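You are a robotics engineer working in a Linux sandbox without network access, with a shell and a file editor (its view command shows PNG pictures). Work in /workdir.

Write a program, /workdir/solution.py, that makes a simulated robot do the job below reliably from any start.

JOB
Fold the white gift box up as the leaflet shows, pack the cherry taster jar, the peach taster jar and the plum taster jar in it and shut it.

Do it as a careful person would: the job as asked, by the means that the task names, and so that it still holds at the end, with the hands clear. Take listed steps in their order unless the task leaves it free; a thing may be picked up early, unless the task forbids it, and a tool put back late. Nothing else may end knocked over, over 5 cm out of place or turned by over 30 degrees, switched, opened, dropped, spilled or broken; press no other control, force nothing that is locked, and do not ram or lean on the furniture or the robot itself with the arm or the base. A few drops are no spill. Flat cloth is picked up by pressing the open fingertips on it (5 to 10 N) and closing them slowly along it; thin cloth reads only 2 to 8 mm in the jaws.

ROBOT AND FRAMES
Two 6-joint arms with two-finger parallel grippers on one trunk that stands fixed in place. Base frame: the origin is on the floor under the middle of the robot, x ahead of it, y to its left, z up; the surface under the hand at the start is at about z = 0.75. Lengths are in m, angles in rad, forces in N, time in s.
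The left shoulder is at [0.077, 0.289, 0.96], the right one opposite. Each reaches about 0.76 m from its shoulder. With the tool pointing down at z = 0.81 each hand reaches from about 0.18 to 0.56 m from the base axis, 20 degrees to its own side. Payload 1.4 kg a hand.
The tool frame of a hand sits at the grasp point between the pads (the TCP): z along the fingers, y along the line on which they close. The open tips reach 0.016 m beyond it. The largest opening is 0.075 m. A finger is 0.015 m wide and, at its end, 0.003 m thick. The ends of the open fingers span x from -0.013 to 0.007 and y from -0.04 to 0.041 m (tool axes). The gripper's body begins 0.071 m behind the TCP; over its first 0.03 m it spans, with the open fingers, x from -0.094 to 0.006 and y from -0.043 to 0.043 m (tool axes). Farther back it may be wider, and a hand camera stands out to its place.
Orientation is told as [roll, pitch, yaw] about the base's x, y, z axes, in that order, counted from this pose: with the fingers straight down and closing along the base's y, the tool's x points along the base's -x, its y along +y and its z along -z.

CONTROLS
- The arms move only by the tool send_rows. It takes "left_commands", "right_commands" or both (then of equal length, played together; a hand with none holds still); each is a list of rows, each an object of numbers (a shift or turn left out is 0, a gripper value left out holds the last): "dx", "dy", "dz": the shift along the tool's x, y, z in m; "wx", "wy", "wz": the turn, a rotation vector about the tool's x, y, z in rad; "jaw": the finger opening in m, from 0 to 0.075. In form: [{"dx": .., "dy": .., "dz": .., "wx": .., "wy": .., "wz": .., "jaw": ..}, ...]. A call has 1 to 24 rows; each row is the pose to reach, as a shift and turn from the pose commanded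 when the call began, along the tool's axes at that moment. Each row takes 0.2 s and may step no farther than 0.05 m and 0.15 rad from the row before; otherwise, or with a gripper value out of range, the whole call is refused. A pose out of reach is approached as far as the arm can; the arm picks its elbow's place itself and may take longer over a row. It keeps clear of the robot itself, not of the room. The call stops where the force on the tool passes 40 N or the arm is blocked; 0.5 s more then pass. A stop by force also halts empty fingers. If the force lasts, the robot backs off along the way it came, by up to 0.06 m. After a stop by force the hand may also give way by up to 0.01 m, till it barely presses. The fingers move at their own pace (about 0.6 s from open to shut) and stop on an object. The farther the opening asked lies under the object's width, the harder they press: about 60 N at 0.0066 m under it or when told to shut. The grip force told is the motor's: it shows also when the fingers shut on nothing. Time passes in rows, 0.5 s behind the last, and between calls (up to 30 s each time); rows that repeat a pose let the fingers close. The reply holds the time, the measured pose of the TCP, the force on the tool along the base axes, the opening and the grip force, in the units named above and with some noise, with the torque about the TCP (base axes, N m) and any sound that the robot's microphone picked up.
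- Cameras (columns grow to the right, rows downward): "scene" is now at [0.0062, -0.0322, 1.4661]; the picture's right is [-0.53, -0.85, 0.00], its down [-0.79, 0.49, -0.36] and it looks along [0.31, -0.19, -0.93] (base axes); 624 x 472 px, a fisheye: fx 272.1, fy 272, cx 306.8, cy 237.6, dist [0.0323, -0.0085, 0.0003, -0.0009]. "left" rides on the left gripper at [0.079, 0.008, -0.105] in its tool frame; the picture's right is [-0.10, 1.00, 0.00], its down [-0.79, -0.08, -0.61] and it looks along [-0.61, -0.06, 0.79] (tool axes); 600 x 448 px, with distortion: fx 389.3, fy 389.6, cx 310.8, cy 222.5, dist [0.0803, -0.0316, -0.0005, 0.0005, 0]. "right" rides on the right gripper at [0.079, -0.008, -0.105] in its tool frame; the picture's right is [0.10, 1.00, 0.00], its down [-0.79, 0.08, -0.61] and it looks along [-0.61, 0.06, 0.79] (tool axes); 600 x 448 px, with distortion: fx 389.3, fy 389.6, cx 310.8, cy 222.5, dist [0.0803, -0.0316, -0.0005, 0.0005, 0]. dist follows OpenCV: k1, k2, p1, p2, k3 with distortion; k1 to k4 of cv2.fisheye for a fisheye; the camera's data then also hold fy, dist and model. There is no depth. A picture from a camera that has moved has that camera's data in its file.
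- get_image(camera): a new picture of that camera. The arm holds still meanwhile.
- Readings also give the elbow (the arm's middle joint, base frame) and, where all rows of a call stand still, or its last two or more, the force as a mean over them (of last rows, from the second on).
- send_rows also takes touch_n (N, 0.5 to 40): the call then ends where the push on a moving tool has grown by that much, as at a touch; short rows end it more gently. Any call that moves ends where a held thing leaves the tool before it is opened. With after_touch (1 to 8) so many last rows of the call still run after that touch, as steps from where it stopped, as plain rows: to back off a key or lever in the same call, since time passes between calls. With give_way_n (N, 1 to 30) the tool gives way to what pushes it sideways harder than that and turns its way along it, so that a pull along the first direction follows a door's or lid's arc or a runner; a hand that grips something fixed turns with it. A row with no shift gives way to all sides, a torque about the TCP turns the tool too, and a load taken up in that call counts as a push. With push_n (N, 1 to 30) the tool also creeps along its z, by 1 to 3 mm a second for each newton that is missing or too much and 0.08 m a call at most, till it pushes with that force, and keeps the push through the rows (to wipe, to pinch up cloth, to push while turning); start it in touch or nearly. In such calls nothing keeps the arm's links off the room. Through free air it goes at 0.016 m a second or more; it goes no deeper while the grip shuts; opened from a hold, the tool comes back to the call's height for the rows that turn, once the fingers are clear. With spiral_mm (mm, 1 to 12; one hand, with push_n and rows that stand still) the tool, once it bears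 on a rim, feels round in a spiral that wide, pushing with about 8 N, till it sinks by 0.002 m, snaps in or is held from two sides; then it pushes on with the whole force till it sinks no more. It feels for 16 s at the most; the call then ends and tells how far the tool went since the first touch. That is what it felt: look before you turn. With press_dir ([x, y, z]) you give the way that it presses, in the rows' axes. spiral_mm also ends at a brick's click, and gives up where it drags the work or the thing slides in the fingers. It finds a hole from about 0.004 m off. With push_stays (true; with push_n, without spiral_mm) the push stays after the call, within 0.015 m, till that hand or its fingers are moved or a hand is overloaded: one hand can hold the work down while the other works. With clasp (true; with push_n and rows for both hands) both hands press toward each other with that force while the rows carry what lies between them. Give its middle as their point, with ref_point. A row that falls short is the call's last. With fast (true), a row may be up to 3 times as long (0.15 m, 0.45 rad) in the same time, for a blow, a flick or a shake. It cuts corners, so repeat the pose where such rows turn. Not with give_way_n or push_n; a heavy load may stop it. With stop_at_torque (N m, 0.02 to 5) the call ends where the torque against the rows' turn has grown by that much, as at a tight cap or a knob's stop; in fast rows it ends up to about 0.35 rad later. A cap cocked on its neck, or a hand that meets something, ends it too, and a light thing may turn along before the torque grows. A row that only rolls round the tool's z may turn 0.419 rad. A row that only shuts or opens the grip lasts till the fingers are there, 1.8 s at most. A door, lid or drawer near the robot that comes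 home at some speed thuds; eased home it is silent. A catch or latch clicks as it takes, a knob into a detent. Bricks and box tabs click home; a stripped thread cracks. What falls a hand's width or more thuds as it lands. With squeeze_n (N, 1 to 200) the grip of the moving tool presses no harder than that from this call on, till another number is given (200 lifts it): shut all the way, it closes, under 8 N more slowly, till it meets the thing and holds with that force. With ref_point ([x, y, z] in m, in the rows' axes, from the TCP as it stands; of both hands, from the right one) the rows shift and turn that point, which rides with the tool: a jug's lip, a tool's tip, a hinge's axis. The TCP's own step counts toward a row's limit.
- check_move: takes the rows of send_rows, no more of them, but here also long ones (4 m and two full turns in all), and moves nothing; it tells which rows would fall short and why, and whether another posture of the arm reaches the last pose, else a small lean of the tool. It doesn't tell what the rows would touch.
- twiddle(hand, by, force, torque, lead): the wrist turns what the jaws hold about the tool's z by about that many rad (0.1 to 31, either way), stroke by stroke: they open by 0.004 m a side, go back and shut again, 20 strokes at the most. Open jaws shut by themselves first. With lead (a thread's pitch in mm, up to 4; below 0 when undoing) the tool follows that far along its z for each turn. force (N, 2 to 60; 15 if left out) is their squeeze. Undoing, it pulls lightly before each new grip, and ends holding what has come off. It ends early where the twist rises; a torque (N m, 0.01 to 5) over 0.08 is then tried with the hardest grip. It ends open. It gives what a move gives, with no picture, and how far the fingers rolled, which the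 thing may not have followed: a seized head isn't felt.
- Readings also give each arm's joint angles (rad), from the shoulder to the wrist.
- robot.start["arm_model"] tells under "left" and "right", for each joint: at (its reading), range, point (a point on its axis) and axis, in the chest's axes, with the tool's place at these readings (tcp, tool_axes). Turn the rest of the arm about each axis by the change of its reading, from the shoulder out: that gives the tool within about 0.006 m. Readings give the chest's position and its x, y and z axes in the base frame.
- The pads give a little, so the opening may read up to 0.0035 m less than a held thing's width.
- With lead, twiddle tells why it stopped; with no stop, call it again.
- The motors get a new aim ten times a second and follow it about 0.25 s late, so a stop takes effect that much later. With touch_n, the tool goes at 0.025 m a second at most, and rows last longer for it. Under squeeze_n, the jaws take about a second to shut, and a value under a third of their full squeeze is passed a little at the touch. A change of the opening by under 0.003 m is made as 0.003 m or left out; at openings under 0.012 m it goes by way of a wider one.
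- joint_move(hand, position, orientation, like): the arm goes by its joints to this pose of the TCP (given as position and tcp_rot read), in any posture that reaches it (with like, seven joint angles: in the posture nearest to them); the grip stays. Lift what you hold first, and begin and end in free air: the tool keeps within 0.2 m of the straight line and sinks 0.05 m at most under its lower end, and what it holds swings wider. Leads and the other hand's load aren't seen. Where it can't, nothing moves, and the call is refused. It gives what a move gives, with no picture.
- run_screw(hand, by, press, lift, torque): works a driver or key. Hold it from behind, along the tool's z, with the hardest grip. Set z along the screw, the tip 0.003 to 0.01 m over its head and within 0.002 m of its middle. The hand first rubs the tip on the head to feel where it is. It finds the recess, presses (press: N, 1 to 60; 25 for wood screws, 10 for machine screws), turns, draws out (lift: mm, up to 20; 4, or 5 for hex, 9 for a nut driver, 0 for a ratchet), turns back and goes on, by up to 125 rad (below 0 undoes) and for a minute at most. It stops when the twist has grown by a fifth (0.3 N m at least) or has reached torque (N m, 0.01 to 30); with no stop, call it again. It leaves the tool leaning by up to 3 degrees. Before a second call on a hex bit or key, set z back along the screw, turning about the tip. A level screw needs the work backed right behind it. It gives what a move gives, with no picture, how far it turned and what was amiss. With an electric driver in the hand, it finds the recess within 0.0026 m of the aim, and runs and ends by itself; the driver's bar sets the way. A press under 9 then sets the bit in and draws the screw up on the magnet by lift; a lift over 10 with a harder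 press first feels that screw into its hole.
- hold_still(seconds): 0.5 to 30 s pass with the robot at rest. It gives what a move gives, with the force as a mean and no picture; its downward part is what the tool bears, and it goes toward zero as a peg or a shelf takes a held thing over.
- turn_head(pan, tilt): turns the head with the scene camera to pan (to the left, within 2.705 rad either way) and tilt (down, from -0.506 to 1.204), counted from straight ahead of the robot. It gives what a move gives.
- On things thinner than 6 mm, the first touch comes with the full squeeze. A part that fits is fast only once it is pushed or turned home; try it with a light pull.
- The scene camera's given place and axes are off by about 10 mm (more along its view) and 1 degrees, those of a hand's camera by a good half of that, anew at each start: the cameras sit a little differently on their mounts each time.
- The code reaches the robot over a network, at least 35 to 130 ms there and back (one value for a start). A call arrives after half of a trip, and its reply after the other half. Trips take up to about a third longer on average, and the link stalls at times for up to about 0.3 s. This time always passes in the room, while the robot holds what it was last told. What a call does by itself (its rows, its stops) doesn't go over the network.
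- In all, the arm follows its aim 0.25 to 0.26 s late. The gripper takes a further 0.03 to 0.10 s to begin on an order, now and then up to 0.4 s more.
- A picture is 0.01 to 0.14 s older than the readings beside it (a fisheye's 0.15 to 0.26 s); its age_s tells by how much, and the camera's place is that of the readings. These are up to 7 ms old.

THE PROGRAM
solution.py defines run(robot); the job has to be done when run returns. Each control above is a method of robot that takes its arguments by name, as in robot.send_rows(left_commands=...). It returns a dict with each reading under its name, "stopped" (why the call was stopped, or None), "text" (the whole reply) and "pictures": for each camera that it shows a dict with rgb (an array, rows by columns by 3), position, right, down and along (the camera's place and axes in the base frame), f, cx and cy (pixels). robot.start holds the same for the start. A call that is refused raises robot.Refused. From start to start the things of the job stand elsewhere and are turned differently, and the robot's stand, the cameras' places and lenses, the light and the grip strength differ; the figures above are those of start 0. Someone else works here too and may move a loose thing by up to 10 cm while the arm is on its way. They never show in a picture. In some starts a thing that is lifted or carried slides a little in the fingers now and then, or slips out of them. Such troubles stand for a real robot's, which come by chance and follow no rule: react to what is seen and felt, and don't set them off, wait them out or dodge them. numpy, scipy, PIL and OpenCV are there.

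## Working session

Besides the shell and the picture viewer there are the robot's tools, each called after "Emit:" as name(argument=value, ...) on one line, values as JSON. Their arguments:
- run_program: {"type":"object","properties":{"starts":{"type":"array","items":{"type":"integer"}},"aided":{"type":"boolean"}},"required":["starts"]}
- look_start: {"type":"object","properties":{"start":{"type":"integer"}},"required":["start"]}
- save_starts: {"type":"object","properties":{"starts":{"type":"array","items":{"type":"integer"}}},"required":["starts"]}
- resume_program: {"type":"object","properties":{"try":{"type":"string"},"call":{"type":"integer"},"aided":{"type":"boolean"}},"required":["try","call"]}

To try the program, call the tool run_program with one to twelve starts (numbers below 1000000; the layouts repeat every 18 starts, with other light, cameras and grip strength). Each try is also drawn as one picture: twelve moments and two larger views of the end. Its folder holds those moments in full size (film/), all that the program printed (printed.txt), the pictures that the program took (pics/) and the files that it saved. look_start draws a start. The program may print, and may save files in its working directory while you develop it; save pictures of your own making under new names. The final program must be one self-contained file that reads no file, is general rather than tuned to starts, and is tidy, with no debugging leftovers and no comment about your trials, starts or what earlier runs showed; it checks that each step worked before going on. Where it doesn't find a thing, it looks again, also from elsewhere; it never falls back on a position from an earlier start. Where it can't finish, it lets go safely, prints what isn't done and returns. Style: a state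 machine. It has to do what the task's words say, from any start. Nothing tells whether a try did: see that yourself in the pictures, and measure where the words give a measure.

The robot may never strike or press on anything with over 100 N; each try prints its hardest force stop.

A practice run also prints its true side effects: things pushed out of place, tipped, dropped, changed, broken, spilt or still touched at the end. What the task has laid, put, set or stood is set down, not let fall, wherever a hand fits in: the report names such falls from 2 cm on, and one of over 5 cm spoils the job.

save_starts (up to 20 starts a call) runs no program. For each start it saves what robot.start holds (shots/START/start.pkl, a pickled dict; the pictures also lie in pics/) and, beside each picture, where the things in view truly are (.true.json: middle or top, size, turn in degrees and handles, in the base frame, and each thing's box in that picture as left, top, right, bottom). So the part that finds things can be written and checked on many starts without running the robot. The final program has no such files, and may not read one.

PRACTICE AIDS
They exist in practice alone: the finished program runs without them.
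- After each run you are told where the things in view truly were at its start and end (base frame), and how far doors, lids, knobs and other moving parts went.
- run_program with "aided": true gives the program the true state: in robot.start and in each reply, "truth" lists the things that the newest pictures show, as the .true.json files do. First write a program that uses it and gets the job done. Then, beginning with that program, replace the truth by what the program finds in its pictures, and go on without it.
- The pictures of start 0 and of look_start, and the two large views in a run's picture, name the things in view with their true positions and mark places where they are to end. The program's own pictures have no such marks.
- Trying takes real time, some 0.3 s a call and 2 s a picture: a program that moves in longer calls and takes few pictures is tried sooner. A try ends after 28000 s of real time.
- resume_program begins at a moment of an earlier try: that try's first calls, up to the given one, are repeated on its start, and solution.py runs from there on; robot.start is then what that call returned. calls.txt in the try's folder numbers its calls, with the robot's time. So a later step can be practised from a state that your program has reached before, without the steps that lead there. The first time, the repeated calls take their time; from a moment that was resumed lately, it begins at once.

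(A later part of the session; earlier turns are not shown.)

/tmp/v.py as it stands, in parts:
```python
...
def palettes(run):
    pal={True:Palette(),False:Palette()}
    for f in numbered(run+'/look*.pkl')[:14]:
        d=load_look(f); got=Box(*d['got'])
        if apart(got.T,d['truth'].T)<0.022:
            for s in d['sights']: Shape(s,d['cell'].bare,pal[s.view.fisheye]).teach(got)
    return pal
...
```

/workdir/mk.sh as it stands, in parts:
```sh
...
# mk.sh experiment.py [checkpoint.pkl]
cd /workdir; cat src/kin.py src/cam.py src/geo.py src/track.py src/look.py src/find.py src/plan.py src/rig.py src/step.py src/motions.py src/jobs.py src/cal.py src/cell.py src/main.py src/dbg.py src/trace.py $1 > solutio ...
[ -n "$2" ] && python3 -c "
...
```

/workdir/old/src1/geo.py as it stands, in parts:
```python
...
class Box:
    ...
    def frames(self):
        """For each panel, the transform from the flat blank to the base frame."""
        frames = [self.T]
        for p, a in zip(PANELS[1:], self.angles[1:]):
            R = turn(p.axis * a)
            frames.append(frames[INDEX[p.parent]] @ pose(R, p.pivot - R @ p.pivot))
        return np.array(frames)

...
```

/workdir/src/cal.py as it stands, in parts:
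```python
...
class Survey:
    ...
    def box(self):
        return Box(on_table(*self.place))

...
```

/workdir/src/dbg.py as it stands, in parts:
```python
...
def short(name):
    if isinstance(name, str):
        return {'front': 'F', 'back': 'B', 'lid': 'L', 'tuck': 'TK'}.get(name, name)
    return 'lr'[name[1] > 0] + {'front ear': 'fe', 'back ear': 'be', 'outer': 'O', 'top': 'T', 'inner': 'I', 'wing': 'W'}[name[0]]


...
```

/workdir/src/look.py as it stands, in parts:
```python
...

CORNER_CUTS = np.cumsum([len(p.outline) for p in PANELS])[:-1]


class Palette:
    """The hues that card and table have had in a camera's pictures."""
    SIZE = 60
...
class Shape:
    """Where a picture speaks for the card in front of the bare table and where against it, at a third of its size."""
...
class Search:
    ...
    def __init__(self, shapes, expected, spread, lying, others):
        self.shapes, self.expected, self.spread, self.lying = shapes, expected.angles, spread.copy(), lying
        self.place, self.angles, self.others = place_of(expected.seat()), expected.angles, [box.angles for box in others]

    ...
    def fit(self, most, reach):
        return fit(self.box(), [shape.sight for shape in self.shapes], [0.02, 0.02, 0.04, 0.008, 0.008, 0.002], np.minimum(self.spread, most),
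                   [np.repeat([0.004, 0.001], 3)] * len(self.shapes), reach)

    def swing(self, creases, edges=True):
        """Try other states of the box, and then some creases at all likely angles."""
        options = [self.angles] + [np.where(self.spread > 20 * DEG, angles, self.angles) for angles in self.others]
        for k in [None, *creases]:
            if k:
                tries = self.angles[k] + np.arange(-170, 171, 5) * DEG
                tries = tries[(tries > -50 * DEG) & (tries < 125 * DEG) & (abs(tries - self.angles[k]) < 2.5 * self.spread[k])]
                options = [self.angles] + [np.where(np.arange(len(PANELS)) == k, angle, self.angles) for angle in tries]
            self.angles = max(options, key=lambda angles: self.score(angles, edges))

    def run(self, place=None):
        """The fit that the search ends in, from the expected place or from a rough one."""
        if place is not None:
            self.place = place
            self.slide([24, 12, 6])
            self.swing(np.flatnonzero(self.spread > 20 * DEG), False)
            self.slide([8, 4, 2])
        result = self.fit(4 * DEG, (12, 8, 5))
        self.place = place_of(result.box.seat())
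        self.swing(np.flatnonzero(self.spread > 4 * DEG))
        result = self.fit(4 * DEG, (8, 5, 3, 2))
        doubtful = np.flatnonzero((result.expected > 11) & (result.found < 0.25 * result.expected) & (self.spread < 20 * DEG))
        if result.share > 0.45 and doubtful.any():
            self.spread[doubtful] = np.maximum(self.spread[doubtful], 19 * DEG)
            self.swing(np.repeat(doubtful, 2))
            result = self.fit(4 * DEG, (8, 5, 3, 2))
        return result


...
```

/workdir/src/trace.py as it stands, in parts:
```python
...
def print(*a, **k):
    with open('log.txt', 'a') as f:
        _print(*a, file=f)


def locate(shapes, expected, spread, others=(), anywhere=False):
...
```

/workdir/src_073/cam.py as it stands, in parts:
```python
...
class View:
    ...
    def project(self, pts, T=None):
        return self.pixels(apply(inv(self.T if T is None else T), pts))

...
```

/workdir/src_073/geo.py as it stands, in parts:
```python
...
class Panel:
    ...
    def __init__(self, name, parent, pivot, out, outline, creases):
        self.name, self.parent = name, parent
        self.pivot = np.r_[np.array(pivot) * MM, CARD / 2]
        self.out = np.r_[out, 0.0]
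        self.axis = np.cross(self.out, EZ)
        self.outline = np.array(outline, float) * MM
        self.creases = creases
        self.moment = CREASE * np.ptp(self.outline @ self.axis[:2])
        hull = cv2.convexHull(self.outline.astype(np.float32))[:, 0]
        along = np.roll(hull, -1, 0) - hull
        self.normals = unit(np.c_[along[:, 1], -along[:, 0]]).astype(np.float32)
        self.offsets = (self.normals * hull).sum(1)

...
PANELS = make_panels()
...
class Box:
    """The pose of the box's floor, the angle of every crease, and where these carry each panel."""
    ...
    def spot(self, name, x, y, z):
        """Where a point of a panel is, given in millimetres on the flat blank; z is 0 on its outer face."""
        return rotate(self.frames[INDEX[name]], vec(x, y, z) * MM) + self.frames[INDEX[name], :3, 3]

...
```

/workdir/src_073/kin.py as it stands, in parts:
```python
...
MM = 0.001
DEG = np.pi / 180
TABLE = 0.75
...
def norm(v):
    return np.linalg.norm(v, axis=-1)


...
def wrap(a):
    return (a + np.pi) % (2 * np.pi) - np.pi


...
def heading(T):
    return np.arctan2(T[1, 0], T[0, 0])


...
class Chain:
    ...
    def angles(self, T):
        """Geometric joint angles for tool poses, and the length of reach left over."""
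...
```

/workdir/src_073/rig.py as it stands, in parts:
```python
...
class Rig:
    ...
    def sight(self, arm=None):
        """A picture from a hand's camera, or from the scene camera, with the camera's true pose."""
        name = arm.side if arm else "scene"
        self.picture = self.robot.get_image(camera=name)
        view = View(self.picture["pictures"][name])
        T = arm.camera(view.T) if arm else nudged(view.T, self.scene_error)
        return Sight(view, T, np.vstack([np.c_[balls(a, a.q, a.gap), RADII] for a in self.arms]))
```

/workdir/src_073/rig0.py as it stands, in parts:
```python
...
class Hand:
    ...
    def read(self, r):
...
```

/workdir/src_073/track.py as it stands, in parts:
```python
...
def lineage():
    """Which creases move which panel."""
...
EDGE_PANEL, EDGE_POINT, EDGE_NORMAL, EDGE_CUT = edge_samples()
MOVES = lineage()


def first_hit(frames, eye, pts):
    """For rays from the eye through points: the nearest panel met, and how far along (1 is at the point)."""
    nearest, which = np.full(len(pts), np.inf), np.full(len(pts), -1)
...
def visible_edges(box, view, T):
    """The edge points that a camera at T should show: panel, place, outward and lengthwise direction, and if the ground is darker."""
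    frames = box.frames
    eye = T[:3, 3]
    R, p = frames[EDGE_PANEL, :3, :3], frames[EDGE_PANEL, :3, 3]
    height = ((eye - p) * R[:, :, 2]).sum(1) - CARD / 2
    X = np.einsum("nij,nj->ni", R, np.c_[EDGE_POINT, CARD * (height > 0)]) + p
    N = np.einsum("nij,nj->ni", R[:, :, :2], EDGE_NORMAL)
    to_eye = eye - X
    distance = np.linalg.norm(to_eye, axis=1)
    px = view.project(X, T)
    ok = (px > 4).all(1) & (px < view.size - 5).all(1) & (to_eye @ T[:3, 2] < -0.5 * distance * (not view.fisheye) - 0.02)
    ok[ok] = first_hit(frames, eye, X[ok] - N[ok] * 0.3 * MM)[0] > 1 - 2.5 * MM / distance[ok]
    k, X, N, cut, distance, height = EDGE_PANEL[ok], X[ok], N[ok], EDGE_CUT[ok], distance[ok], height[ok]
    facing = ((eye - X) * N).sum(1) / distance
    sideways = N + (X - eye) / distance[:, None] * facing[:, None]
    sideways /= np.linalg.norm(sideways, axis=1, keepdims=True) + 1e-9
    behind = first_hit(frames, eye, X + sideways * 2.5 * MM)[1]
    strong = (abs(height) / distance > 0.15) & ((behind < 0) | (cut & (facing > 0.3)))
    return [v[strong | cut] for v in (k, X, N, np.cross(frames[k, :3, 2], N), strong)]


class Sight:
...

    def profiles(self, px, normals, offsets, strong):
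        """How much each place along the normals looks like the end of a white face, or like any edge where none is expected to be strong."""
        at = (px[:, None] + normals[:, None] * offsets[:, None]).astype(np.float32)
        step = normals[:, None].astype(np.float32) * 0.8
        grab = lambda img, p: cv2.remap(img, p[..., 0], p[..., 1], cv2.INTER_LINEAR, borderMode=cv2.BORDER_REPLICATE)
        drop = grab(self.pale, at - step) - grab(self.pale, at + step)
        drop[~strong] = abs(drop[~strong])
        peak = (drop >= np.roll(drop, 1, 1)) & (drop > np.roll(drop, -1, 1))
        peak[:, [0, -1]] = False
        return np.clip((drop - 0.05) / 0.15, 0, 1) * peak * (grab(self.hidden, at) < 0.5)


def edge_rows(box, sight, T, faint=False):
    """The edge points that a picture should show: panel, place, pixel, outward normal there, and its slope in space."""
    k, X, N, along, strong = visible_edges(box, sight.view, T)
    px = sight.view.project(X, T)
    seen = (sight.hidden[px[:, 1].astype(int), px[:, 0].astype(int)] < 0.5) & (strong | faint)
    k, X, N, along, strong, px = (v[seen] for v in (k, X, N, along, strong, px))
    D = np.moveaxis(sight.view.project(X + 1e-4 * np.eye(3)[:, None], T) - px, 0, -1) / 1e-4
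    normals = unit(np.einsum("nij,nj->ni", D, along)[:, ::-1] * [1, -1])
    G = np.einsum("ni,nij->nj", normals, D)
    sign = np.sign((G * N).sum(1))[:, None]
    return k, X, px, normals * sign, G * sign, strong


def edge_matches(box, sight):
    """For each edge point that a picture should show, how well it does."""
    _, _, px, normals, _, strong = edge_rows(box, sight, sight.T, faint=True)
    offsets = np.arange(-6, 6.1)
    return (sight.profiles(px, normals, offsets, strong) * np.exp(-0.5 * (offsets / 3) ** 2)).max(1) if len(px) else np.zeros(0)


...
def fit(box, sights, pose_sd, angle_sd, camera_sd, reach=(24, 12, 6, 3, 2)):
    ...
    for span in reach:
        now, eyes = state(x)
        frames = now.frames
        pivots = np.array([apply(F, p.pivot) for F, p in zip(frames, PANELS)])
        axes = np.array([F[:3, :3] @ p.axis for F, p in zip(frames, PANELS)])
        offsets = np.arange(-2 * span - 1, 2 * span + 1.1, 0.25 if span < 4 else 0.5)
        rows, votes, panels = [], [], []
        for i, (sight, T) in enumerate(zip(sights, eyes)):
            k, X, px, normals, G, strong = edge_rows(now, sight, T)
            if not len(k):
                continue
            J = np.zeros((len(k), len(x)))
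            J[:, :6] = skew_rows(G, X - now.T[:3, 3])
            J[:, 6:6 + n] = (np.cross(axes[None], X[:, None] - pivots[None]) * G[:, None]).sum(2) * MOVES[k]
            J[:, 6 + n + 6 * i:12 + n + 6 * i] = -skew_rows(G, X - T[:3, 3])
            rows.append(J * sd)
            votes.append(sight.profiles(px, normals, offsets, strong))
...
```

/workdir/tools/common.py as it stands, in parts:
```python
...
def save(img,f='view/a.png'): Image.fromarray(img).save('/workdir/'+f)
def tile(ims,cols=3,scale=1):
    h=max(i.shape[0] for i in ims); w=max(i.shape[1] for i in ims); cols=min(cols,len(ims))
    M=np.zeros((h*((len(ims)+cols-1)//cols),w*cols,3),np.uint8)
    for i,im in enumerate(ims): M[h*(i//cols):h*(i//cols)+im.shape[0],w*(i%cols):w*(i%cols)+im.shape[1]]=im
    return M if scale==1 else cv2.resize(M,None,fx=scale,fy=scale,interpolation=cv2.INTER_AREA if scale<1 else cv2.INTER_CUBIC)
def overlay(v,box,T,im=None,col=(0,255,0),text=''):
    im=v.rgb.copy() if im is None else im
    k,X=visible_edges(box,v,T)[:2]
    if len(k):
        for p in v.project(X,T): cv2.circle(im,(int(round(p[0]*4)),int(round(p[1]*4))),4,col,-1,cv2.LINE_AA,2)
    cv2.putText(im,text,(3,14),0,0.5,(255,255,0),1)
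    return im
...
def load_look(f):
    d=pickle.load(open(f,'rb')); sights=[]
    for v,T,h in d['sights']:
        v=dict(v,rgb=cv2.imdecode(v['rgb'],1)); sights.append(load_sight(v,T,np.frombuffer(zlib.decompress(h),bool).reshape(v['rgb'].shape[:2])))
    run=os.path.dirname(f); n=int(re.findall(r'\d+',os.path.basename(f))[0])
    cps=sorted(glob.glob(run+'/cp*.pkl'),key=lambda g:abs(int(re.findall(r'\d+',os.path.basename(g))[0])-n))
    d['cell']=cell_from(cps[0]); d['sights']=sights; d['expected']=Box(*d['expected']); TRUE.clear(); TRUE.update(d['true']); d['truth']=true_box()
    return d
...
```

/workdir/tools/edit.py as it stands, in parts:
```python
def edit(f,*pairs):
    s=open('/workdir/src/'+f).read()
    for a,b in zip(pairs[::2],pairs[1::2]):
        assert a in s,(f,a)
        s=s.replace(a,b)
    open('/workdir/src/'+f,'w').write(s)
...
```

```bash
cd /workdir && cat > tools/showlook.py <<'EOF'
exec(open('/workdir/tools/common.py').read())
# showlook.py RUN START N... : overlays of the logged result (green) and the truth's angles (red)
ims=[]
for n in sys.argv[3:]:
    d=load_look(f'/workdir/runs/{sys.argv[1]}_start{sys.argv[2]}/look{n}.pkl'); got=Box(*d['got'])
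    for s in d['sights']:
        if s.view.fisheye and len(d['sights'])>1: continue
        im=overlay(s.view,got,s.T,text=n)
        c=s.view.project(got.spot('floor',0,20,60)[None],s.T)[0]; r=90 if s.view.fisheye else 190
        x0,y0=int(np.clip(c[0]-r,0,im.shape[1]-2*r)),int(np.clip(c[1]-r,0,im.shape[0]-2*r))
        ims.append(cv2.resize(im[y0:y0+2*r,x0:x0+2*r],(480,480),interpolation=cv2.INTER_CUBIC))
save(tile(ims,3))
EOF
OMP_NUM_THREADS=1 python3 tools/showlook.py 074 12 751 757
```

```text
Traceback (most recent call last):
  File "/workdir/tools/showlook.py", line 5, in <module>
    d=load_look(f'/workdir/runs/{sys.argv[1]}_start{sys.argv[2]}/look{n}.pkl'); got=Box(*d['got'])
  File "<string>", line 29, in load_look
FileNotFoundError: [Errno 2] No such file or directory: '/workdir/runs/074_start12/look751.pkl'
```

View /workdir/view/a.png

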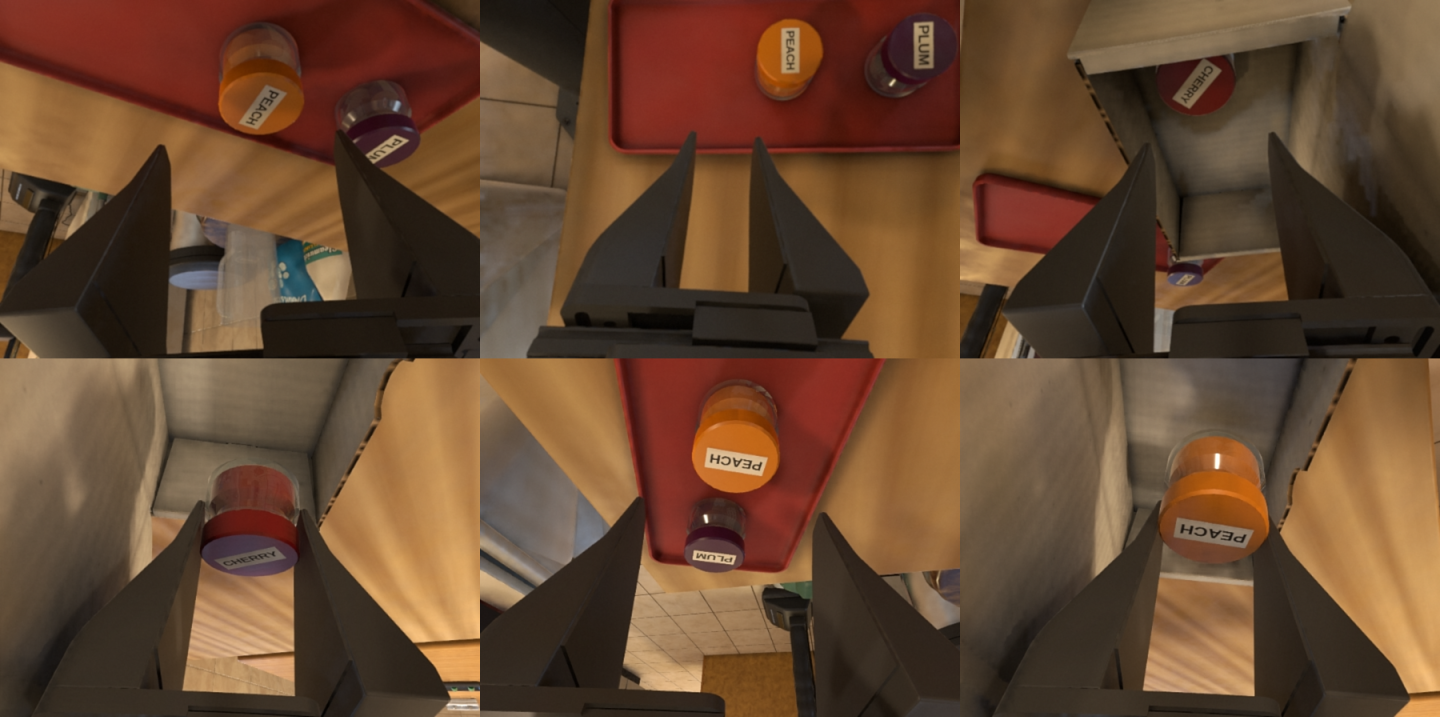

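```bash
cd /workdir && ls runs/074_start12 | grep -E 'look7[3-9]' | tr '\n' ' '; OMP_NUM_THREADS=1 python3 tools/showlook.py 074 12 $(ls runs/074_start12 | grep -E 'look7(5[3-9]|7[5-9])' | tr -dc '0-9\n' | tr '\n' ' ')
```

```text
look735.pkl look740.pkl look752.pkl look757.pkl look76.pkl look774.pkl look779.pkl look795.pkl 
```

View /workdir/view/a.png

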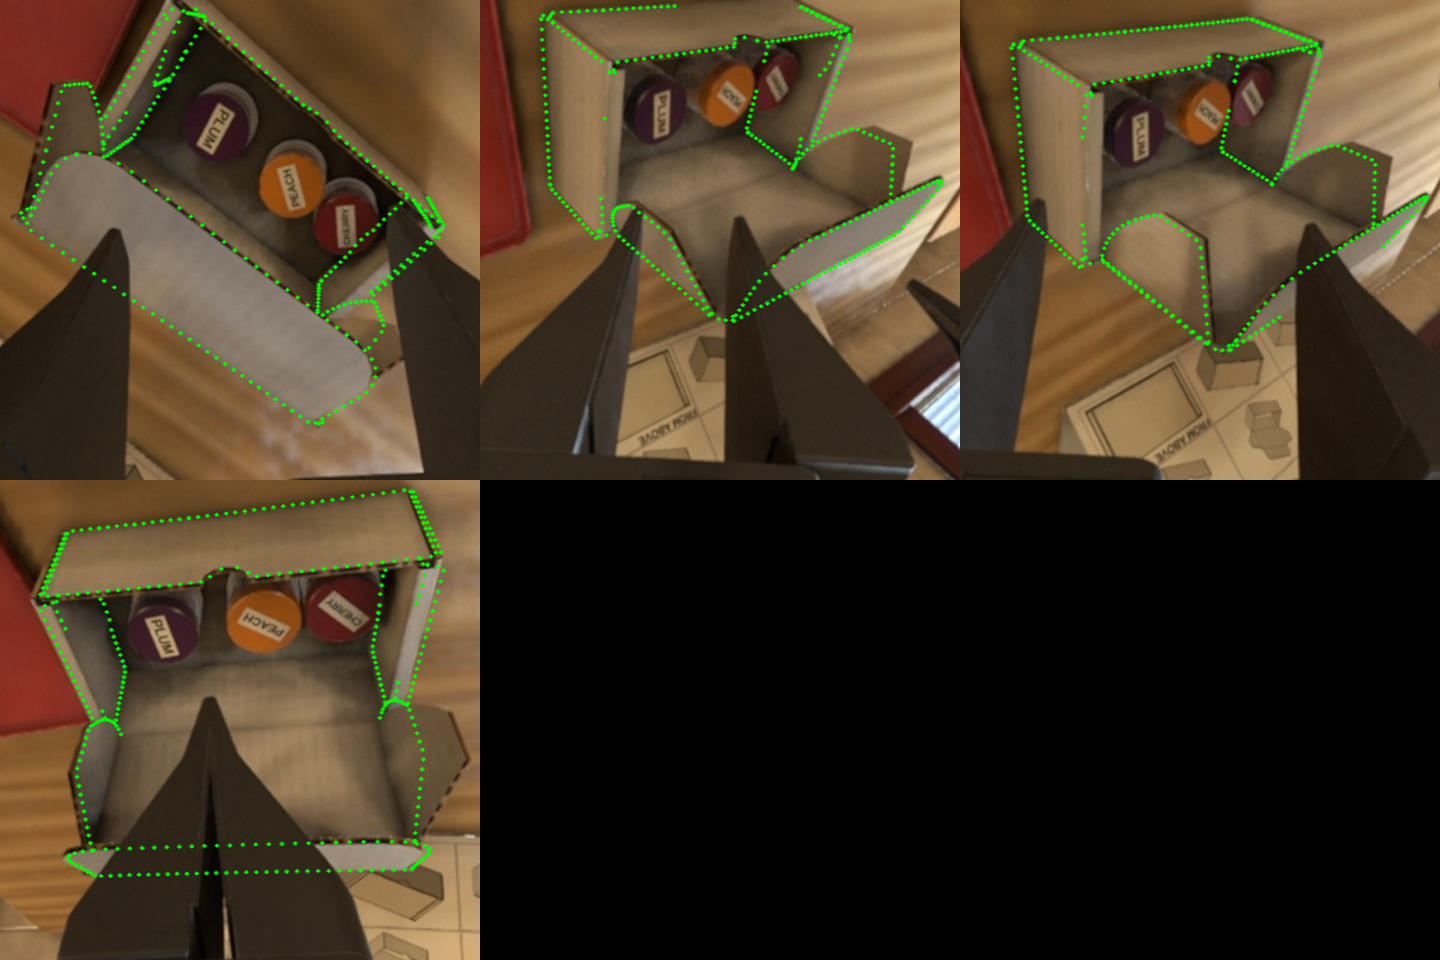

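```bash
cd /workdir && cat > tools/looktest.py <<'EOF'
# replay saved close looks: looktest.py RUN.START ...   (V=1 lists the bad ones, PATCH=file is exec'd first)
exec(open('/workdir/tools/common.py').read())
if os.environ.get('PATCH'): exec(open(os.environ['PATCH']).read())
from multiprocessing import Pool
num=lambda g:int(re.findall(r'\d+',os.path.basename(g))[0])
def one(f):
    d=load_look(f); tb=d['truth']; c=d['cell']
    if len(d['sights'])<2 or d['lost']: return None
    pal=dict(zip(('left','right','scene'),c.palettes.values()))
    shapes=[Shape(s,c.bare,pal[k]) for s,k in zip(d['sights'],d['cams'])]
    if 'tweak' in globals(): tweak(d)
    t=time.time(); r=locate(shapes,d['expected'],d['spread'],[Box(np.eye(4),a) for a in d['others']],False)
    hid=lambda p: isinstance(p.name,tuple) and p.name[0]!='wing' and tb['outer',p.name[1]]>80 and tb['top',p.name[1]]+tb['inner',p.name[1]]>170
    e=(r.box.angles-tb.angles)/DEG*np.array([not hid(p) for p in PANELS])
    return dict(f=f,e=e,xy=r.box.T[:2,3]-tb.T[:2,3],yaw=wrap(heading(r.box.T)-heading(tb.T))/DEG,share=r.share,t=time.time()-t,e0=(d['expected'].angles-tb.angles)/DEG,tb=tb.angles/DEG)
if __name__=='__main__':
    tot=np.zeros(5)
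    for a in sys.argv[1:]:
        run,st=a.split('.'); files=sorted(glob.glob(f'/workdir/runs/{run}_start{st}/look*.pkl'),key=num)
        with Pool(2) as P: R=[r for r in P.map(one,files,1) if r]
        g=np.median([r['xy'] for r in R],0)
        for r in R:
            r['p']=norm(r['xy']-g)*1000
            if os.environ.get('V') and (abs(r['e']).max()>8 or r['p']>5 or r['share']<0.6):
                print('  ',num(r['f']),'sh%.2f p%.0f'%(r['share'],r['p']),*['%s=%d%+d(%+d)'%(short(p.name),t,v,v0) for p,v,v0,t in zip(PANELS,r['e'],r['e0'],r['tb']) if abs(v)>8])
        m=np.array([abs(r['e']).max() for r in R]); s=np.array([r['share'] for r in R]); p=np.array([r['p'] for r in R])
        print(a,'n',len(R),'>5:',(m>5).sum(),'>8:',(m>8).sum(),'>15:',(m>15).sum(),'pos>4:',(p>4).sum(),'rms %.1f'%np.sqrt(np.mean(np.minimum(p,8)**2)),'share min %.2f med %.2f'%(s.min(),np.median(s)),'cpu %.1f'%np.mean([r['t'] for r in R]),flush=True)
EOF
export OMP_NUM_THREADS=1; time V=1 python3 tools/looktest.py 074.12 074.3 074.4 074.8
```

```text
   237 sh0.68 p2 B=85-114(+0) lbe=-9-38(+2)
   242 sh0.76 p1 rbe=0-8(-7)
   280 sh0.67 p1 lW=0+26(+0)
   297 sh0.71 p0 lW=0+21(+26)
   312 sh0.74 p0 lW=0+19(+21)
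   438 sh0.70 p1 lW=0+12(+0)
   455 sh0.67 p1 lW=0+9(+12)
   518 sh0.59 p1
   677 sh0.73 p1 TK=0+39(+0)
   757 sh0.70 p2 lW=67+21(+1)
   779 sh0.68 p2 lW=67+22(+21)
   844 sh0.79 p1 rW=94-15(-5)
   889 sh0.76 p0 TK=84-36(+4)
   910 sh0.63 p2 rW=100-12(-11)
074.12 n 54 >5: 14 >8: 13 >15: 9 pos>4: 0 rms 1.1 share min 0.59 med 0.75 cpu 3.4
   711 sh0.87 p2 L=91+15(-1) TK=88-9(+0) rW=95+8(-6)
074.3 n 36 >5: 1 >8: 1 >15: 1 pos>4: 0 rms 1.2 share min 0.69 med 0.88 cpu 1.3
   214 sh0.88 p0 rfe=-76+33(+62)
   247 sh0.74 p1 rbe=0-9(-7)
   588 sh0.74 p1 lW=0-9(+1)
   630 sh0.71 p1 lW=0+9(+1)
074.4 n 34 >5: 4 >8: 4 >15: 1 pos>4: 0 rms 1.2 share min 0.71 med 0.84 cpu 1.4
   211 sh0.85 p1 rbe=0-9(-7)
   799 sh0.93 p2 L=91+31(-1) TK=88-29(+0) rW=96-9(-7) lW=97-14(-8)
074.8 n 41 >5: 4 >8: 2 >15: 1 pos>4: 0 rms 1.1 share min 0.64 med 0.84 cpu 1.2
real	2m58.987s
user	5m36.066s
sys	0m1.226s
```

```bash
cd /workdir && cp -r src src_074 && cat tools/edit.py && cat > /tmp/e.py <<'EOF'
exec(open('/workdir/tools/edit.py').read())
edit('look.py','''        result = self.fit(4 * DEG, (8, 5, 3, 2))
        doubtful = np.flatnonzero((result.expected > 11) & (result.found < 0.25 * result.expected) & (self.spread < 20 * DEG))
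        if result.share > 0.45 and doubtful.any():
            self.spread[doubtful] = np.maximum(self.spread[doubtful], 19 * DEG)
            self.swing(np.repeat(doubtful, 2))
            result = self.fit(4 * DEG, (8, 5, 3, 2))
        return result
''','''        return self.fit(4 * DEG, (8, 5, 3, 2))
''','''                tries = self.angles[k] + np.arange(-170, 171, 5) * DEG
                tries = tries[(tries > -50 * DEG) & (tries < 125 * DEG) & (abs(tries - self.angles[k]) < 2.5 * self.spread[k])]
''','''                tries = np.arange(*RESTS[PANELS[k].kind], 4) * DEG
                tries = tries[abs(tries - self.angles[k]) < 2.5 * self.spread[k]]
''','''CORNER_CUTS = np.cumsum([len(p.outline) for p in PANELS])[:-1]
''','''CORNER_CUTS = np.cumsum([len(p.outline) for p in PANELS])[:-1]
# The angles between which each kind of crease may come to rest.
RESTS = {"front": (0, 113), "back": (0, 105), "lid": (-10, 91), "tuck": (0, 101), "wing": (0, 109),
         "front ear": (-80, 121), "back ear": (-80, 121), "outer": (0, 93), "top": (0, 105), "inner": (0, 105)}
''','expected.angles, spread.copy(), lying','expected.angles, spread, lying')
edit('geo.py','''        self.name, self.parent = name, parent
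''','''        self.name, self.parent = name, parent
        self.kind = name if isinstance(name, str) else name[0]
''')
EOF
python3 /tmp/e.py; export OMP_NUM_THREADS=1; time V=1 python3 tools/looktest.py 074.12 074.3 074.4 074.8
```

```text
def edit(f,*pairs):
    s=open('/workdir/src/'+f).read()
    for a,b in zip(pairs[::2],pairs[1::2]):
        assert a in s,(f,a)
        s=s.replace(a,b)
    open('/workdir/src/'+f,'w').write(s)
def cut(f,a,b,new):
    s=open('/workdir/src/'+f).read()
    i=s.index(a); j=len(s) if b is None else s.index(b,i)
    open('/workdir/src/'+f,'w').write(s[:i]+new+s[j:])
   237 sh0.72 p1 rbe=0-8(-7)
   242 sh0.76 p1 rbe=0-8(-7)
   297 sh0.71 p0 lbe=-9+8(+0) lW=0+24(+26)
   312 sh0.75 p0 lW=0+17(+21)
   330 sh0.77 p2 lW=0+11(+19)
   455 sh0.68 p1 lW=0+9(+12)
   518 sh0.59 p1
   697 sh0.72 p2 TK=0+43(+46)
   757 sh0.68 p2 lW=67+11(+1)
   779 sh0.68 p2 lW=67+20(+21)
   844 sh0.78 p1 rW=94-14(-5)
   889 sh0.72 p1 L=34+15(+55) TK=84-71(+4) rW=100-12(-11)
   910 sh0.63 p2 rW=100-12(-11)
074.12 n 54 >5: 13 >8: 12 >15: 5 pos>4: 0 rms 1.1 share min 0.59 med 0.74 cpu 1.9
   711 sh0.85 p3 rW=95+12(-6) lW=95+8(-6)
074.3 n 36 >5: 2 >8: 1 >15: 0 pos>4: 0 rms 1.3 share min 0.67 med 0.88 cpu 1.1
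   214 sh0.88 p0 rfe=-76+33(+62)
   247 sh0.74 p1 rbe=0-9(-7)
074.4 n 34 >5: 2 >8: 2 >15: 1 pos>4: 0 rms 1.1 share min 0.70 med 0.84 cpu 1.1
   211 sh0.85 p1 rbe=0-9(-7)
   799 sh0.88 p2 rW=96-12(-7) lW=97+10(-8)
074.8 n 41 >5: 2 >8: 2 >15: 0 pos>4: 0 rms 1.1 share min 0.63 med 0.84 cpu 1.0
real	1m59.926s
user	3m50.663s
sys	0m1.137s
```

```bash
cd /workdir && cat > /tmp/e.py <<'EOF'
exec(open('/workdir/tools/edit.py').read())
edit('track.py','''    """The edge points that a camera at T should show: panel, place, outward and lengthwise direction, and if the ground is darker."""''',
'''    """The edge points that a camera at T should show: panel, place, outward and lengthwise direction, and what kind of edge it is."""''',
'''    return [v[strong | cut] for v in (k, X, N, np.cross(frames[k, :3, 2], N), strong)]
''','''    shaded = (frames[k, 2, 2] * np.sign(height) < SH[0]) & (X[:, 2] > TABLE + SH[1] * MM) & (behind < SH[2])
    return [v[strong | cut] for v in (k, X, N, np.cross(frames[k, :3, 2], N), np.select([~strong, shaded], [FAINT, SHADED], BRIGHT))]
''','''MOVES = lineage()
''','''MOVES = lineage()
# Kinds of edge, by how much it counts that the card is darker there than its ground.
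BRIGHT, SHADED, FAINT = 0.0, 0.6, 1.0
SH = [0.5, 15, 0]
''','''    def profiles(self, px, normals, offsets, strong):
        """How much each place along the normals looks like the end of a white face, or like any edge where none is expected to be strong."""''',
'''    def profiles(self, px, normals, offsets, kinds):
        """How much each place along the normals looks like an edge of its kind."""''',
'''        drop[~strong] = abs(drop[~strong])
''','''        drop = np.maximum(drop, -kinds[:, None] * drop)
''','''    k, X, N, along, strong = visible_edges(box, sight.view, T)''','''    k, X, N, along, kinds = visible_edges(box, sight.view, T)''',
'''& (strong | faint)
    k, X, N, along, strong, px = (v[seen] for v in (k, X, N, along, strong, px))''','''& ((kinds != FAINT) | faint)
    k, X, N, along, kinds, px = (v[seen] for v in (k, X, N, along, kinds, px))''',
'G * sign, strong','G * sign, kinds','normals, _, strong = ','normals, _, kinds = ','offsets, strong)','offsets, kinds)','normals, G, strong = ','normals, G, kinds = ')
EOF
python3 /tmp/e.py; export OMP_NUM_THREADS=1; time V=1 python3 tools/looktest.py 074.12 074.3 074.4 074.8; echo 'SHADED=0.9' > /tmp/p.py;  PATCH=/tmp/p.py V=1 python3 tools/looktest.py 074.12
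```

```text
   237 sh0.75 p2 rbe=0-9(-7)
   242 sh0.78 p1 rbe=0-8(-7)
   297 sh0.72 p0 lbe=-9+8(+0) lW=0+21(+26)
   312 sh0.76 p0 lW=0+13(+21)
   697 sh0.77 p2 TK=0+42(+46)
   844 sh0.81 p1 rW=94-14(-5)
   889 sh0.74 p1 L=34+15(+55) TK=84-71(+4) rW=100-12(-11)
074.12 n 54 >5: 7 >8: 7 >15: 3 pos>4: 0 rms 1.1 share min 0.63 med 0.77 cpu 1.4
   711 sh0.86 p2 rW=95+12(-6) lW=95+8(-6)
074.3 n 36 >5: 1 >8: 1 >15: 0 pos>4: 0 rms 1.1 share min 0.76 med 0.89 cpu 1.1
   214 sh0.89 p0 rfe=-76+33(+62)
   247 sh0.75 p1 rbe=0-9(-7)
074.4 n 34 >5: 2 >8: 2 >15: 1 pos>4: 0 rms 1.1 share min 0.74 med 0.85 cpu 1.2
   211 sh0.87 p1 rbe=0-8(-7)
   799 sh0.90 p2 rW=96-12(-7)
074.8 n 41 >5: 2 >8: 2 >15: 0 pos>4: 0 rms 1.1 share min 0.72 med 0.87 cpu 1.2
   237 sh0.78 p1 rbe=0-9(-7)
   242 sh0.80 p1 rbe=0-8(-7)
   297 sh0.73 p0 lbe=-9+8(+0) lW=0+18(+26)
   697 sh0.78 p2 TK=0+43(+46)
   844 sh0.82 p1 rW=94-14(-5)
   889 sh0.74 p1 L=34+15(+55) TK=84-70(+4) rW=100-12(-11)
074.12 n 54 >5: 6 >8: 6 >15: 3 pos>4: 0 rms 1.1 share min 0.67 med 0.78 cpu 1.4
real	1m50.742s
user	3m31.338s
sys	0m1.172s
```

```bash
cd /workdir && export OMP_NUM_THREADS=1; cat > /tmp/p.py <<'EOF'
SHADED=0.8
def tweak(d): d['spread']=np.where((d['spread']>2*DEG),np.maximum(d['spread'],19*DEG),d['spread'])
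EOF
PATCH=/tmp/p.py V=1 python3 tools/looktest.py 074.12 074.3 074.4 074.8; echo 'SHADED=0.8; SH[2]=99' > /tmp/p.py;  PATCH=/tmp/p.py python3 tools/looktest.py 074.12 074.3 074.4 074.8
```

```text
   237 sh0.77 p1 rbe=0-9(-7)
   242 sh0.78 p1 rbe=0-8(-7)
   297 sh0.73 p0 lW=0+12(+26)
   677 sh0.76 p1 TK=0+8(+0)
   844 sh0.82 p1 rW=94-14(-5)
   889 sh0.74 p1 L=34+15(+55) TK=84-71(+4) rW=100-12(-11)
074.12 n 54 >5: 6 >8: 6 >15: 1 pos>4: 0 rms 1.1 share min 0.65 med 0.78 cpu 2.9
   137 sh0.88 p0 lT=0+12(+0)
   711 sh0.86 p2 rW=95+12(-6) lW=95+8(-6)
074.3 n 36 >5: 3 >8: 2 >15: 0 pos>4: 0 rms 1.1 share min 0.76 med 0.90 cpu 3.3
   214 sh0.89 p0 rfe=-76+33(+62)
   247 sh0.76 p1 rbe=0-9(-7)
074.4 n 34 >5: 2 >8: 2 >15: 1 pos>4: 0 rms 1.1 share min 0.76 med 0.86 cpu 3.8
   111 sh0.77 p1 F=0+21(+0)
   211 sh0.88 p1 rbe=0-8(-7)
   799 sh0.91 p2 rW=96-12(-7)
074.8 n 41 >5: 6 >8: 3 >15: 1 pos>4: 0 rms 1.1 share min 0.72 med 0.87 cpu 3.1
074.12 n 54 >5: 9 >8: 7 >15: 3 pos>4: 0 rms 1.1 share min 0.71 med 0.80 cpu 1.2
074.3 n 36 >5: 1 >8: 1 >15: 0 pos>4: 0 rms 1.1 share min 0.78 med 0.90 cpu 1.0
074.4 n 34 >5: 3 >8: 2 >15: 1 pos>4: 0 rms 1.1 share min 0.76 med 0.87 cpu 1.1
074.8 n 41 >5: 2 >8: 2 >15: 0 pos>4: 0 rms 1.1 share min 0.73 med 0.88 cpu 1.1
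```

```bash
cd /workdir && cat > /tmp/e.py <<'EOF'
exec(open('/workdir/tools/edit.py').read())
edit('track.py','< SH[0]) & (X[:, 2] > TABLE + SH[1] * MM) & (behind < SH[2])','< 0.5) & (X[:, 2] > TABLE + 15 * MM) & (behind < 0)','SH = [0.5, 15, 0]\n','','0.0, 0.6, 1.0','0.0, 0.8, 1.0')
EOF
python3 /tmp/e.py; W=170 python3 tools/log.py 074 12 1965 2200 -v | sed -E 's/(F=90|B=9[01]|lO=90|rO=90|rT=8[56]|rI=9[45]|l?r?[fb]e=[0-9]+) //g' | cut -c1-130 | head -70
```

```text
1965    . l -57,41,117 F 2,0,0 g9 | L=8 TK=78 lT=95 lI=85 lW=170 rW=95 (369 27 y-89 t0)
1967    . l -86,51,116 F -1,0,1 g75 | L=8 TK=78 lT=95 lI=85 lW=101 rW=95 (369 27 y-89 t0)
1968    . l -134,50,142 F 0,0,0 g75 | L=8 TK=78 lT=95 lW=101 rW=95 (369 27 y-89 t0)
1970    . r 98,21,98 F 1,0,2 g0 | L=8 TK=78 lT=95 lW=101 rW=95 (369 27 y-89 t0)
1970 -- INSPECT n817
1970 L.90 L=7 TK=84 rW=95 lW=103 lO=89 lT=86 lI=94 (.371 .026 y-89) E2,-1 lT-8 lI+9
1978 L.77 TK=79 (.370 .026 y-90) E1,-1 lT-8 lI+9
1978 -- PLAN n823
1978 P shut lid: l 0 1.59 cpu 1
1978 -- FOLD n823 shut lid
1989 do Shut l -.19 .04 .02 .98 .37 .03 -1.56
1990    . l 1,31,178 F 0,0,0 g69 | L=8 TK=78 lT=95 lI=85 lW=101 rW=95 (369 27 y-89 t0)
1992    . l 0,20,154 F 0,0,-2 g65 | L=12 TK=90 lT=95 lI=85 lW=101 rW=95 (369 27 y-89 t0)
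1994    . l 0,9,128 F 0,0,-1 g52 | L=17 TK=112 lT=95 lI=85 lW=101 rW=95 (369 27 y-89 t0)
1995    . l -1,5,125 F 0,0,-5 g39 | L=24 TK=116 lT=95 lI=85 lW=101 rW=95 (369 27 y-90 t0)
1997    . l -2,-20,91 F 0,1,-5 g38 | L=56 TK=115 lT=95 lI=85 lW=100 rW=95 (369 27 y-90 t0)
1999    . l -2,-22,86 F 0,3,-6 g39 | L=59 TK=116 lT=95 lI=85 lW=100 rW=95 (369 27 y-90 t0)
2001    . l 1,-26,88 F 1,-2,-9 g58 | L=58 TK=106 lT=95 lI=85 lW=100 rW=95 (369 27 y-90 t0)
2018    . l 2,-24,80 F 1,-1,-16 g62 | L=59 TK=106 lT=95 lI=85 lW=104 rW=95 (369 27 y-90 t0)
2019    . l 2,-24,82 F 1,-2,-5 g62 | L=59 TK=106 lT=95 lI=85 lW=104 rW=95 (369 27 y-90 t0)
2020    . l -2,-38,121 F 0,-1,1 g62 | L=37 TK=84 lT=95 lI=85 lW=100 rW=95 (357 28 y-92 t0)
2020 -- INSPECT n838
2020 L.85 L=40 TK=94 rW=44 lW=79 (.360 .026 y-93) E3,-2 TK+9 rW-50 lW-21 lT-8 lI+9
2027 L.80 L=35 TK=84 rW=79 lW=102 (.356 .027 y-92) E-1,-1 rW-15 lT-8 lI+9
2027 -- PLAN n844
2027 P crease right wing: l 4 1.47 cpu 1
2027 -- FOLD n844 crease right wing
2038 do Press+Crimp l -158 15 .21 -.04 -3.15 169 -.94 -.11 .07 .60 .36 .03 -1.61
2040    . l -91,16,72 F 1,0,-2 g0 | L=34 TK=84 lT=95 lI=85 lW=100 rW=95 (357 28 y-92 t0)
2042    . l -99,10,60 F 1,0,-17 g0 | L=34 TK=84 lT=95 lI=85 lW=100 rW=95 (357 28 y-92 t0)
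2047    . r 92,36,96 F 0,-1,0 g75 | L=34 TK=84 lT=95 lI=85 lW=100 rW=95 (357 28 y-92 t0)
2050    . r 71,35,110 F -1,0,0 g39 | B=89 L=23 TK=84 lT=95 lI=85 lW=100 rW=134 (357 28 y-92 t0)
2051    . r 66,31,110 F -2,1,0 g24 | B=89 L=22 TK=84 lT=95 lI=85 lW=100 rW=144 (357 28 y-92 t0)
2053    . r 62,31,109 F -2,1,0 g19 | B=89 L=21 TK=84 lT=95 lI=85 lW=100 rW=154 (358 28 y-91 t0)
2055 TEXT n856 stopped in row 4 (right hand): held thing left tool; commanded pose is now measured one F [.9, .4, .2] [-.8, -.5, .
2066    . r 57,41,114 F -2,-1,0 g9 | B=89 L=8 TK=84 lT=94 lI=85 lW=100 rW=169 (356 29 y-92 t0)
2068    . r 83,33,92 F 1,0,0 g75 | B=89 L=18 TK=84 lT=94 lI=85 lW=100 rW=100 (356 29 y-92 t0)
2069    . r 129,34,119 F -1,1,0 g75 | B=89 L=18 TK=84 lT=94 lI=85 lW=100 rW=100 (356 29 y-92 t0)
2071    . l -99,17,98 F 0,0,3 g0 | L=18 TK=84 lT=94 lI=85 lW=100 rW=100 (356 29 y-92 t0)
2071 -- INSPECT n862
2071 L.87 L=17 TK=90 rW=94 lW=90 (.358 .027 y-93) E2,-2 lW-10 lT-8 lI+8
2079 L.74 TK=84 rW=101 lW=102 (.357 .027 y-92) E1,-2 lT-8 lI+8
2079 -- PLAN n868
2079 P shut lid: l 0 2.44 cpu 3
2079 -- FOLD n868 shut lid
2090 do Shut l -.00 -.00 -.00 .08 .36 .03 -1.61
2092    . l -1,13,167 F 1,0,0 g71 | B=89 L=18 TK=84 lT=94 lI=85 lW=100 rW=100 (356 29 y-92 t0)
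2094    . l -2,8,142 F 1,0,1 g64 | B=89 L=22 TK=94 lT=94 lI=85 lW=100 rW=100 (356 29 y-92 t0)
2095    . l -2,3,122 F 1,0,0 g52 | B=89 L=27 TK=106 lT=94 lI=85 lW=100 rW=100 (357 29 y-92 t0)
2097    . l -2,1,116 F 1,0,-2 g39 | L=34 TK=116 lT=94 lI=85 lW=100 rW=100 (357 29 y-92 t0)
2099    . l -2,-18,89 F 0,0,-3 g40 | L=59 TK=107 lT=94 lI=85 lW=100 rW=100 (362 27 y-93 t0)
2101    . l -2,-16,84 F 1,0,-5 g40 | L=59 TK=116 lT=94 lI=85 lW=100 rW=100 (362 27 y-93 t0)
2103    . l -1,-20,88 F 1,-3,-8 g58 | L=59 TK=106 lT=94 lI=85 lW=100 rW=100 (362 27 y-93 t0)
2120    . l 1,-18,80 F 2,-2,-16 g62 | L=59 TK=106 lT=94 lI=85 lW=104 rW=100 (362 27 y-93 t0)
2121    . l 0,-18,82 F 1,-4,-4 g62 | L=59 TK=106 lT=94 lI=85 lW=105 rW=100 (362 27 y-93 t0)
2122    . l -4,-37,117 F 2,-2,4 g62 | L=39 TK=84 lT=94 lI=85 lW=100 rW=100 (346 32 y-95 t0)
2122 -- INSPECT n883
2122 L.79 L=85 TK=114 rW=84 lW=63 (.348 .029 y-96) E2,-3 L+46 TK+29 rW-16 lW-37 lT-8 lI+8
2128 L.73 L=50 TK=14 lW=108 (.347 .031 y-95) E1,-1 L+15 TK-69 rW-12 lW+7 lT-7 lI+8
2128 -- PLAN n889
2128 P shut lid: r 0 2.44 cpu 3
2128 -- FOLD n889 shut lid
2144 do Shut r -.00 -.00 -.00 -.05 .35 .03 -1.67
2145    . r -1,-39,157 F 0,1,-1 g40 | L=35 TK=84 lT=94 lI=85 lW=100 (346 32 y-95 t0)
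2147    . r -2,-34,114 F 0,1,-2 g65 | L=43 TK=84 lT=94 lI=85 lW=100 (358 30 y-97 t0)
2149    . r 1,-31,97 F 0,1,-3 g53 | L=58 TK=84 lT=94 lI=85 lW=100 (374 28 y-95 t0)
2150    . r -1,-24,99 F 0,2,-7 g41 | L=59 TK=84 lT=94 lI=85 lW=100 (381 27 y-95 t0)
2151    . r -1,-24,100 F 0,3,-8 g41 | L=59 TK=84 lT=94 lI=85 lW=100 (381 27 y-95 t0)
2153    . r -1,-22,95 F -1,3,-9 g41 | L=60 TK=84 lT=94 lI=85 lW=101 (381 27 y-95 t0)
2155    . r 2,-45,65 F 0,0,-1 g58 | L=38 TK=105 lT=94 lI=85 lW=100 (385 26 y-95 t0)
```

```bash
cd /workdir && for s in 3 8; do W=170 python3 tools/log.py 074 $s -v | sed -E 's/(F=90|B=9[01]|[lr]O=90|[lr]T=[0-9]+|[lr]I=[0-9]+|l?r?[fb]e=[0-9]+) //g' | grep -A13 'do Shut' | cut -c1-110; done
```

```text
1588 do Shut l -.86 .20 .10 .93 .38 .01 -1.32
1589    . l -1,42,182 F 0,0,-2 g67 | L=4 TK=72 lW=96 rW=96 (377 13 y-75 t0)
1591    . l -1,23,152 F 0,0,-1 g64 | L=12 TK=96 lW=96 rW=96 (377 13 y-75 t0)
1593    . l -2,11,136 F 0,1,-4 g52 | L=14 TK=109 lW=96 rW=96 (377 13 y-75 t0)
1595    . l -3,10,125 F 0,0,-5 g40 | L=17 TK=123 lW=96 rW=96 (377 13 y-75 t0)
1597    . l -2,-13,95 F 0,0,-5 g40 | L=46 TK=127 lW=96 rW=96 (377 13 y-75 t0)
1598    . l -2,-17,85 F 0,1,-5 g40 | L=54 TK=127 lW=96 rW=96 (377 13 y-75 t0)
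1601    . l -3,-32,75 F 0,-1,-3 g58 | F=89 L=76 TK=100 lW=96 rW=96 (377 13 y-75 t0)
1617    . l -3,-36,58 F 0,-1,-9 g61 | F=89 L=91 TK=88 lW=96 rW=96 (377 13 y-75 t0)
1619    . l -4,-39,64 F 0,-1,2 g61 | F=89 L=91 TK=88 lW=96 rW=96 (377 13 y-75 t0)
1620    . l -3,-39,120 F 0,-1,2 g61 | F=89 L=91 TK=88 lW=96 rW=96 (377 13 y-75 t0)
1620 -- INSPECT n705
1620 L.93 L=85 TK=84 rW=84 lW=89 (.380 .015 y-75) E3,2 rW-11 lT-8 lI+8
1625 L.88 L=107 TK=79 rW=104 (.381 .016 y-75) E4,3 L+15 TK-9 rW+8 lT-7 lI+8
1820 do Shut l -.55 .21 .11 .58 .35 .08 -1.34
1822    . l -1,42,185 F 0,0,0 g64 | L=4 TK=67 lW=98 rW=96 (349 77 y-76 t0)
1823    . l -1,22,153 F 0,0,-1 g64 | L=12 TK=92 lW=98 rW=96 (349 77 y-76 t0)
1825    . l -2,9,135 F 0,0,-3 g51 | L=15 TK=109 lW=98 rW=96 (349 77 y-76 t0)
1827 TEXT n784 stopped in row 4 (left hand): held thing left tool; commanded pose is now measured one F [-.4, 
1829    . l -3,8,130 F 0,0,-6 g39 | L=18 TK=116 lW=98 rW=96 (349 77 y-76 t0)
1831    . l -3,-22,90 F 0,2,-4 g39 | L=56 TK=115 lW=98 rW=96 (349 77 y-76 t0)
1833    . l -2,-27,78 F 0,3,-4 g39 | L=67 TK=114 lW=98 rW=96 (349 77 y-76 t0)
1835    . l -2,-36,74 F 0,-1,-3 g58 | L=78 TK=100 lW=98 rW=96 (349 77 y-76 t0)
1853    . l -2,-40,59 F 0,-1,-8 g62 | F=89 L=92 TK=88 lW=98 rW=96 (349 77 y-77 t0)
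1854    . l -3,-42,63 F 0,-1,3 g62 | F=89 L=92 TK=88 lW=98 rW=96 (349 77 y-77 t0)
1855    . l -2,-41,121 F 0,0,2 g62 | F=89 L=92 TK=88 lW=98 rW=96 (349 77 y-77 t0)
1855 -- INSPECT n793
1855 L.89 TK=106 rW=88 (.353 .083 y-76) E4,6 L-90 TK+17 rW-8 lT-7 lI+7
```

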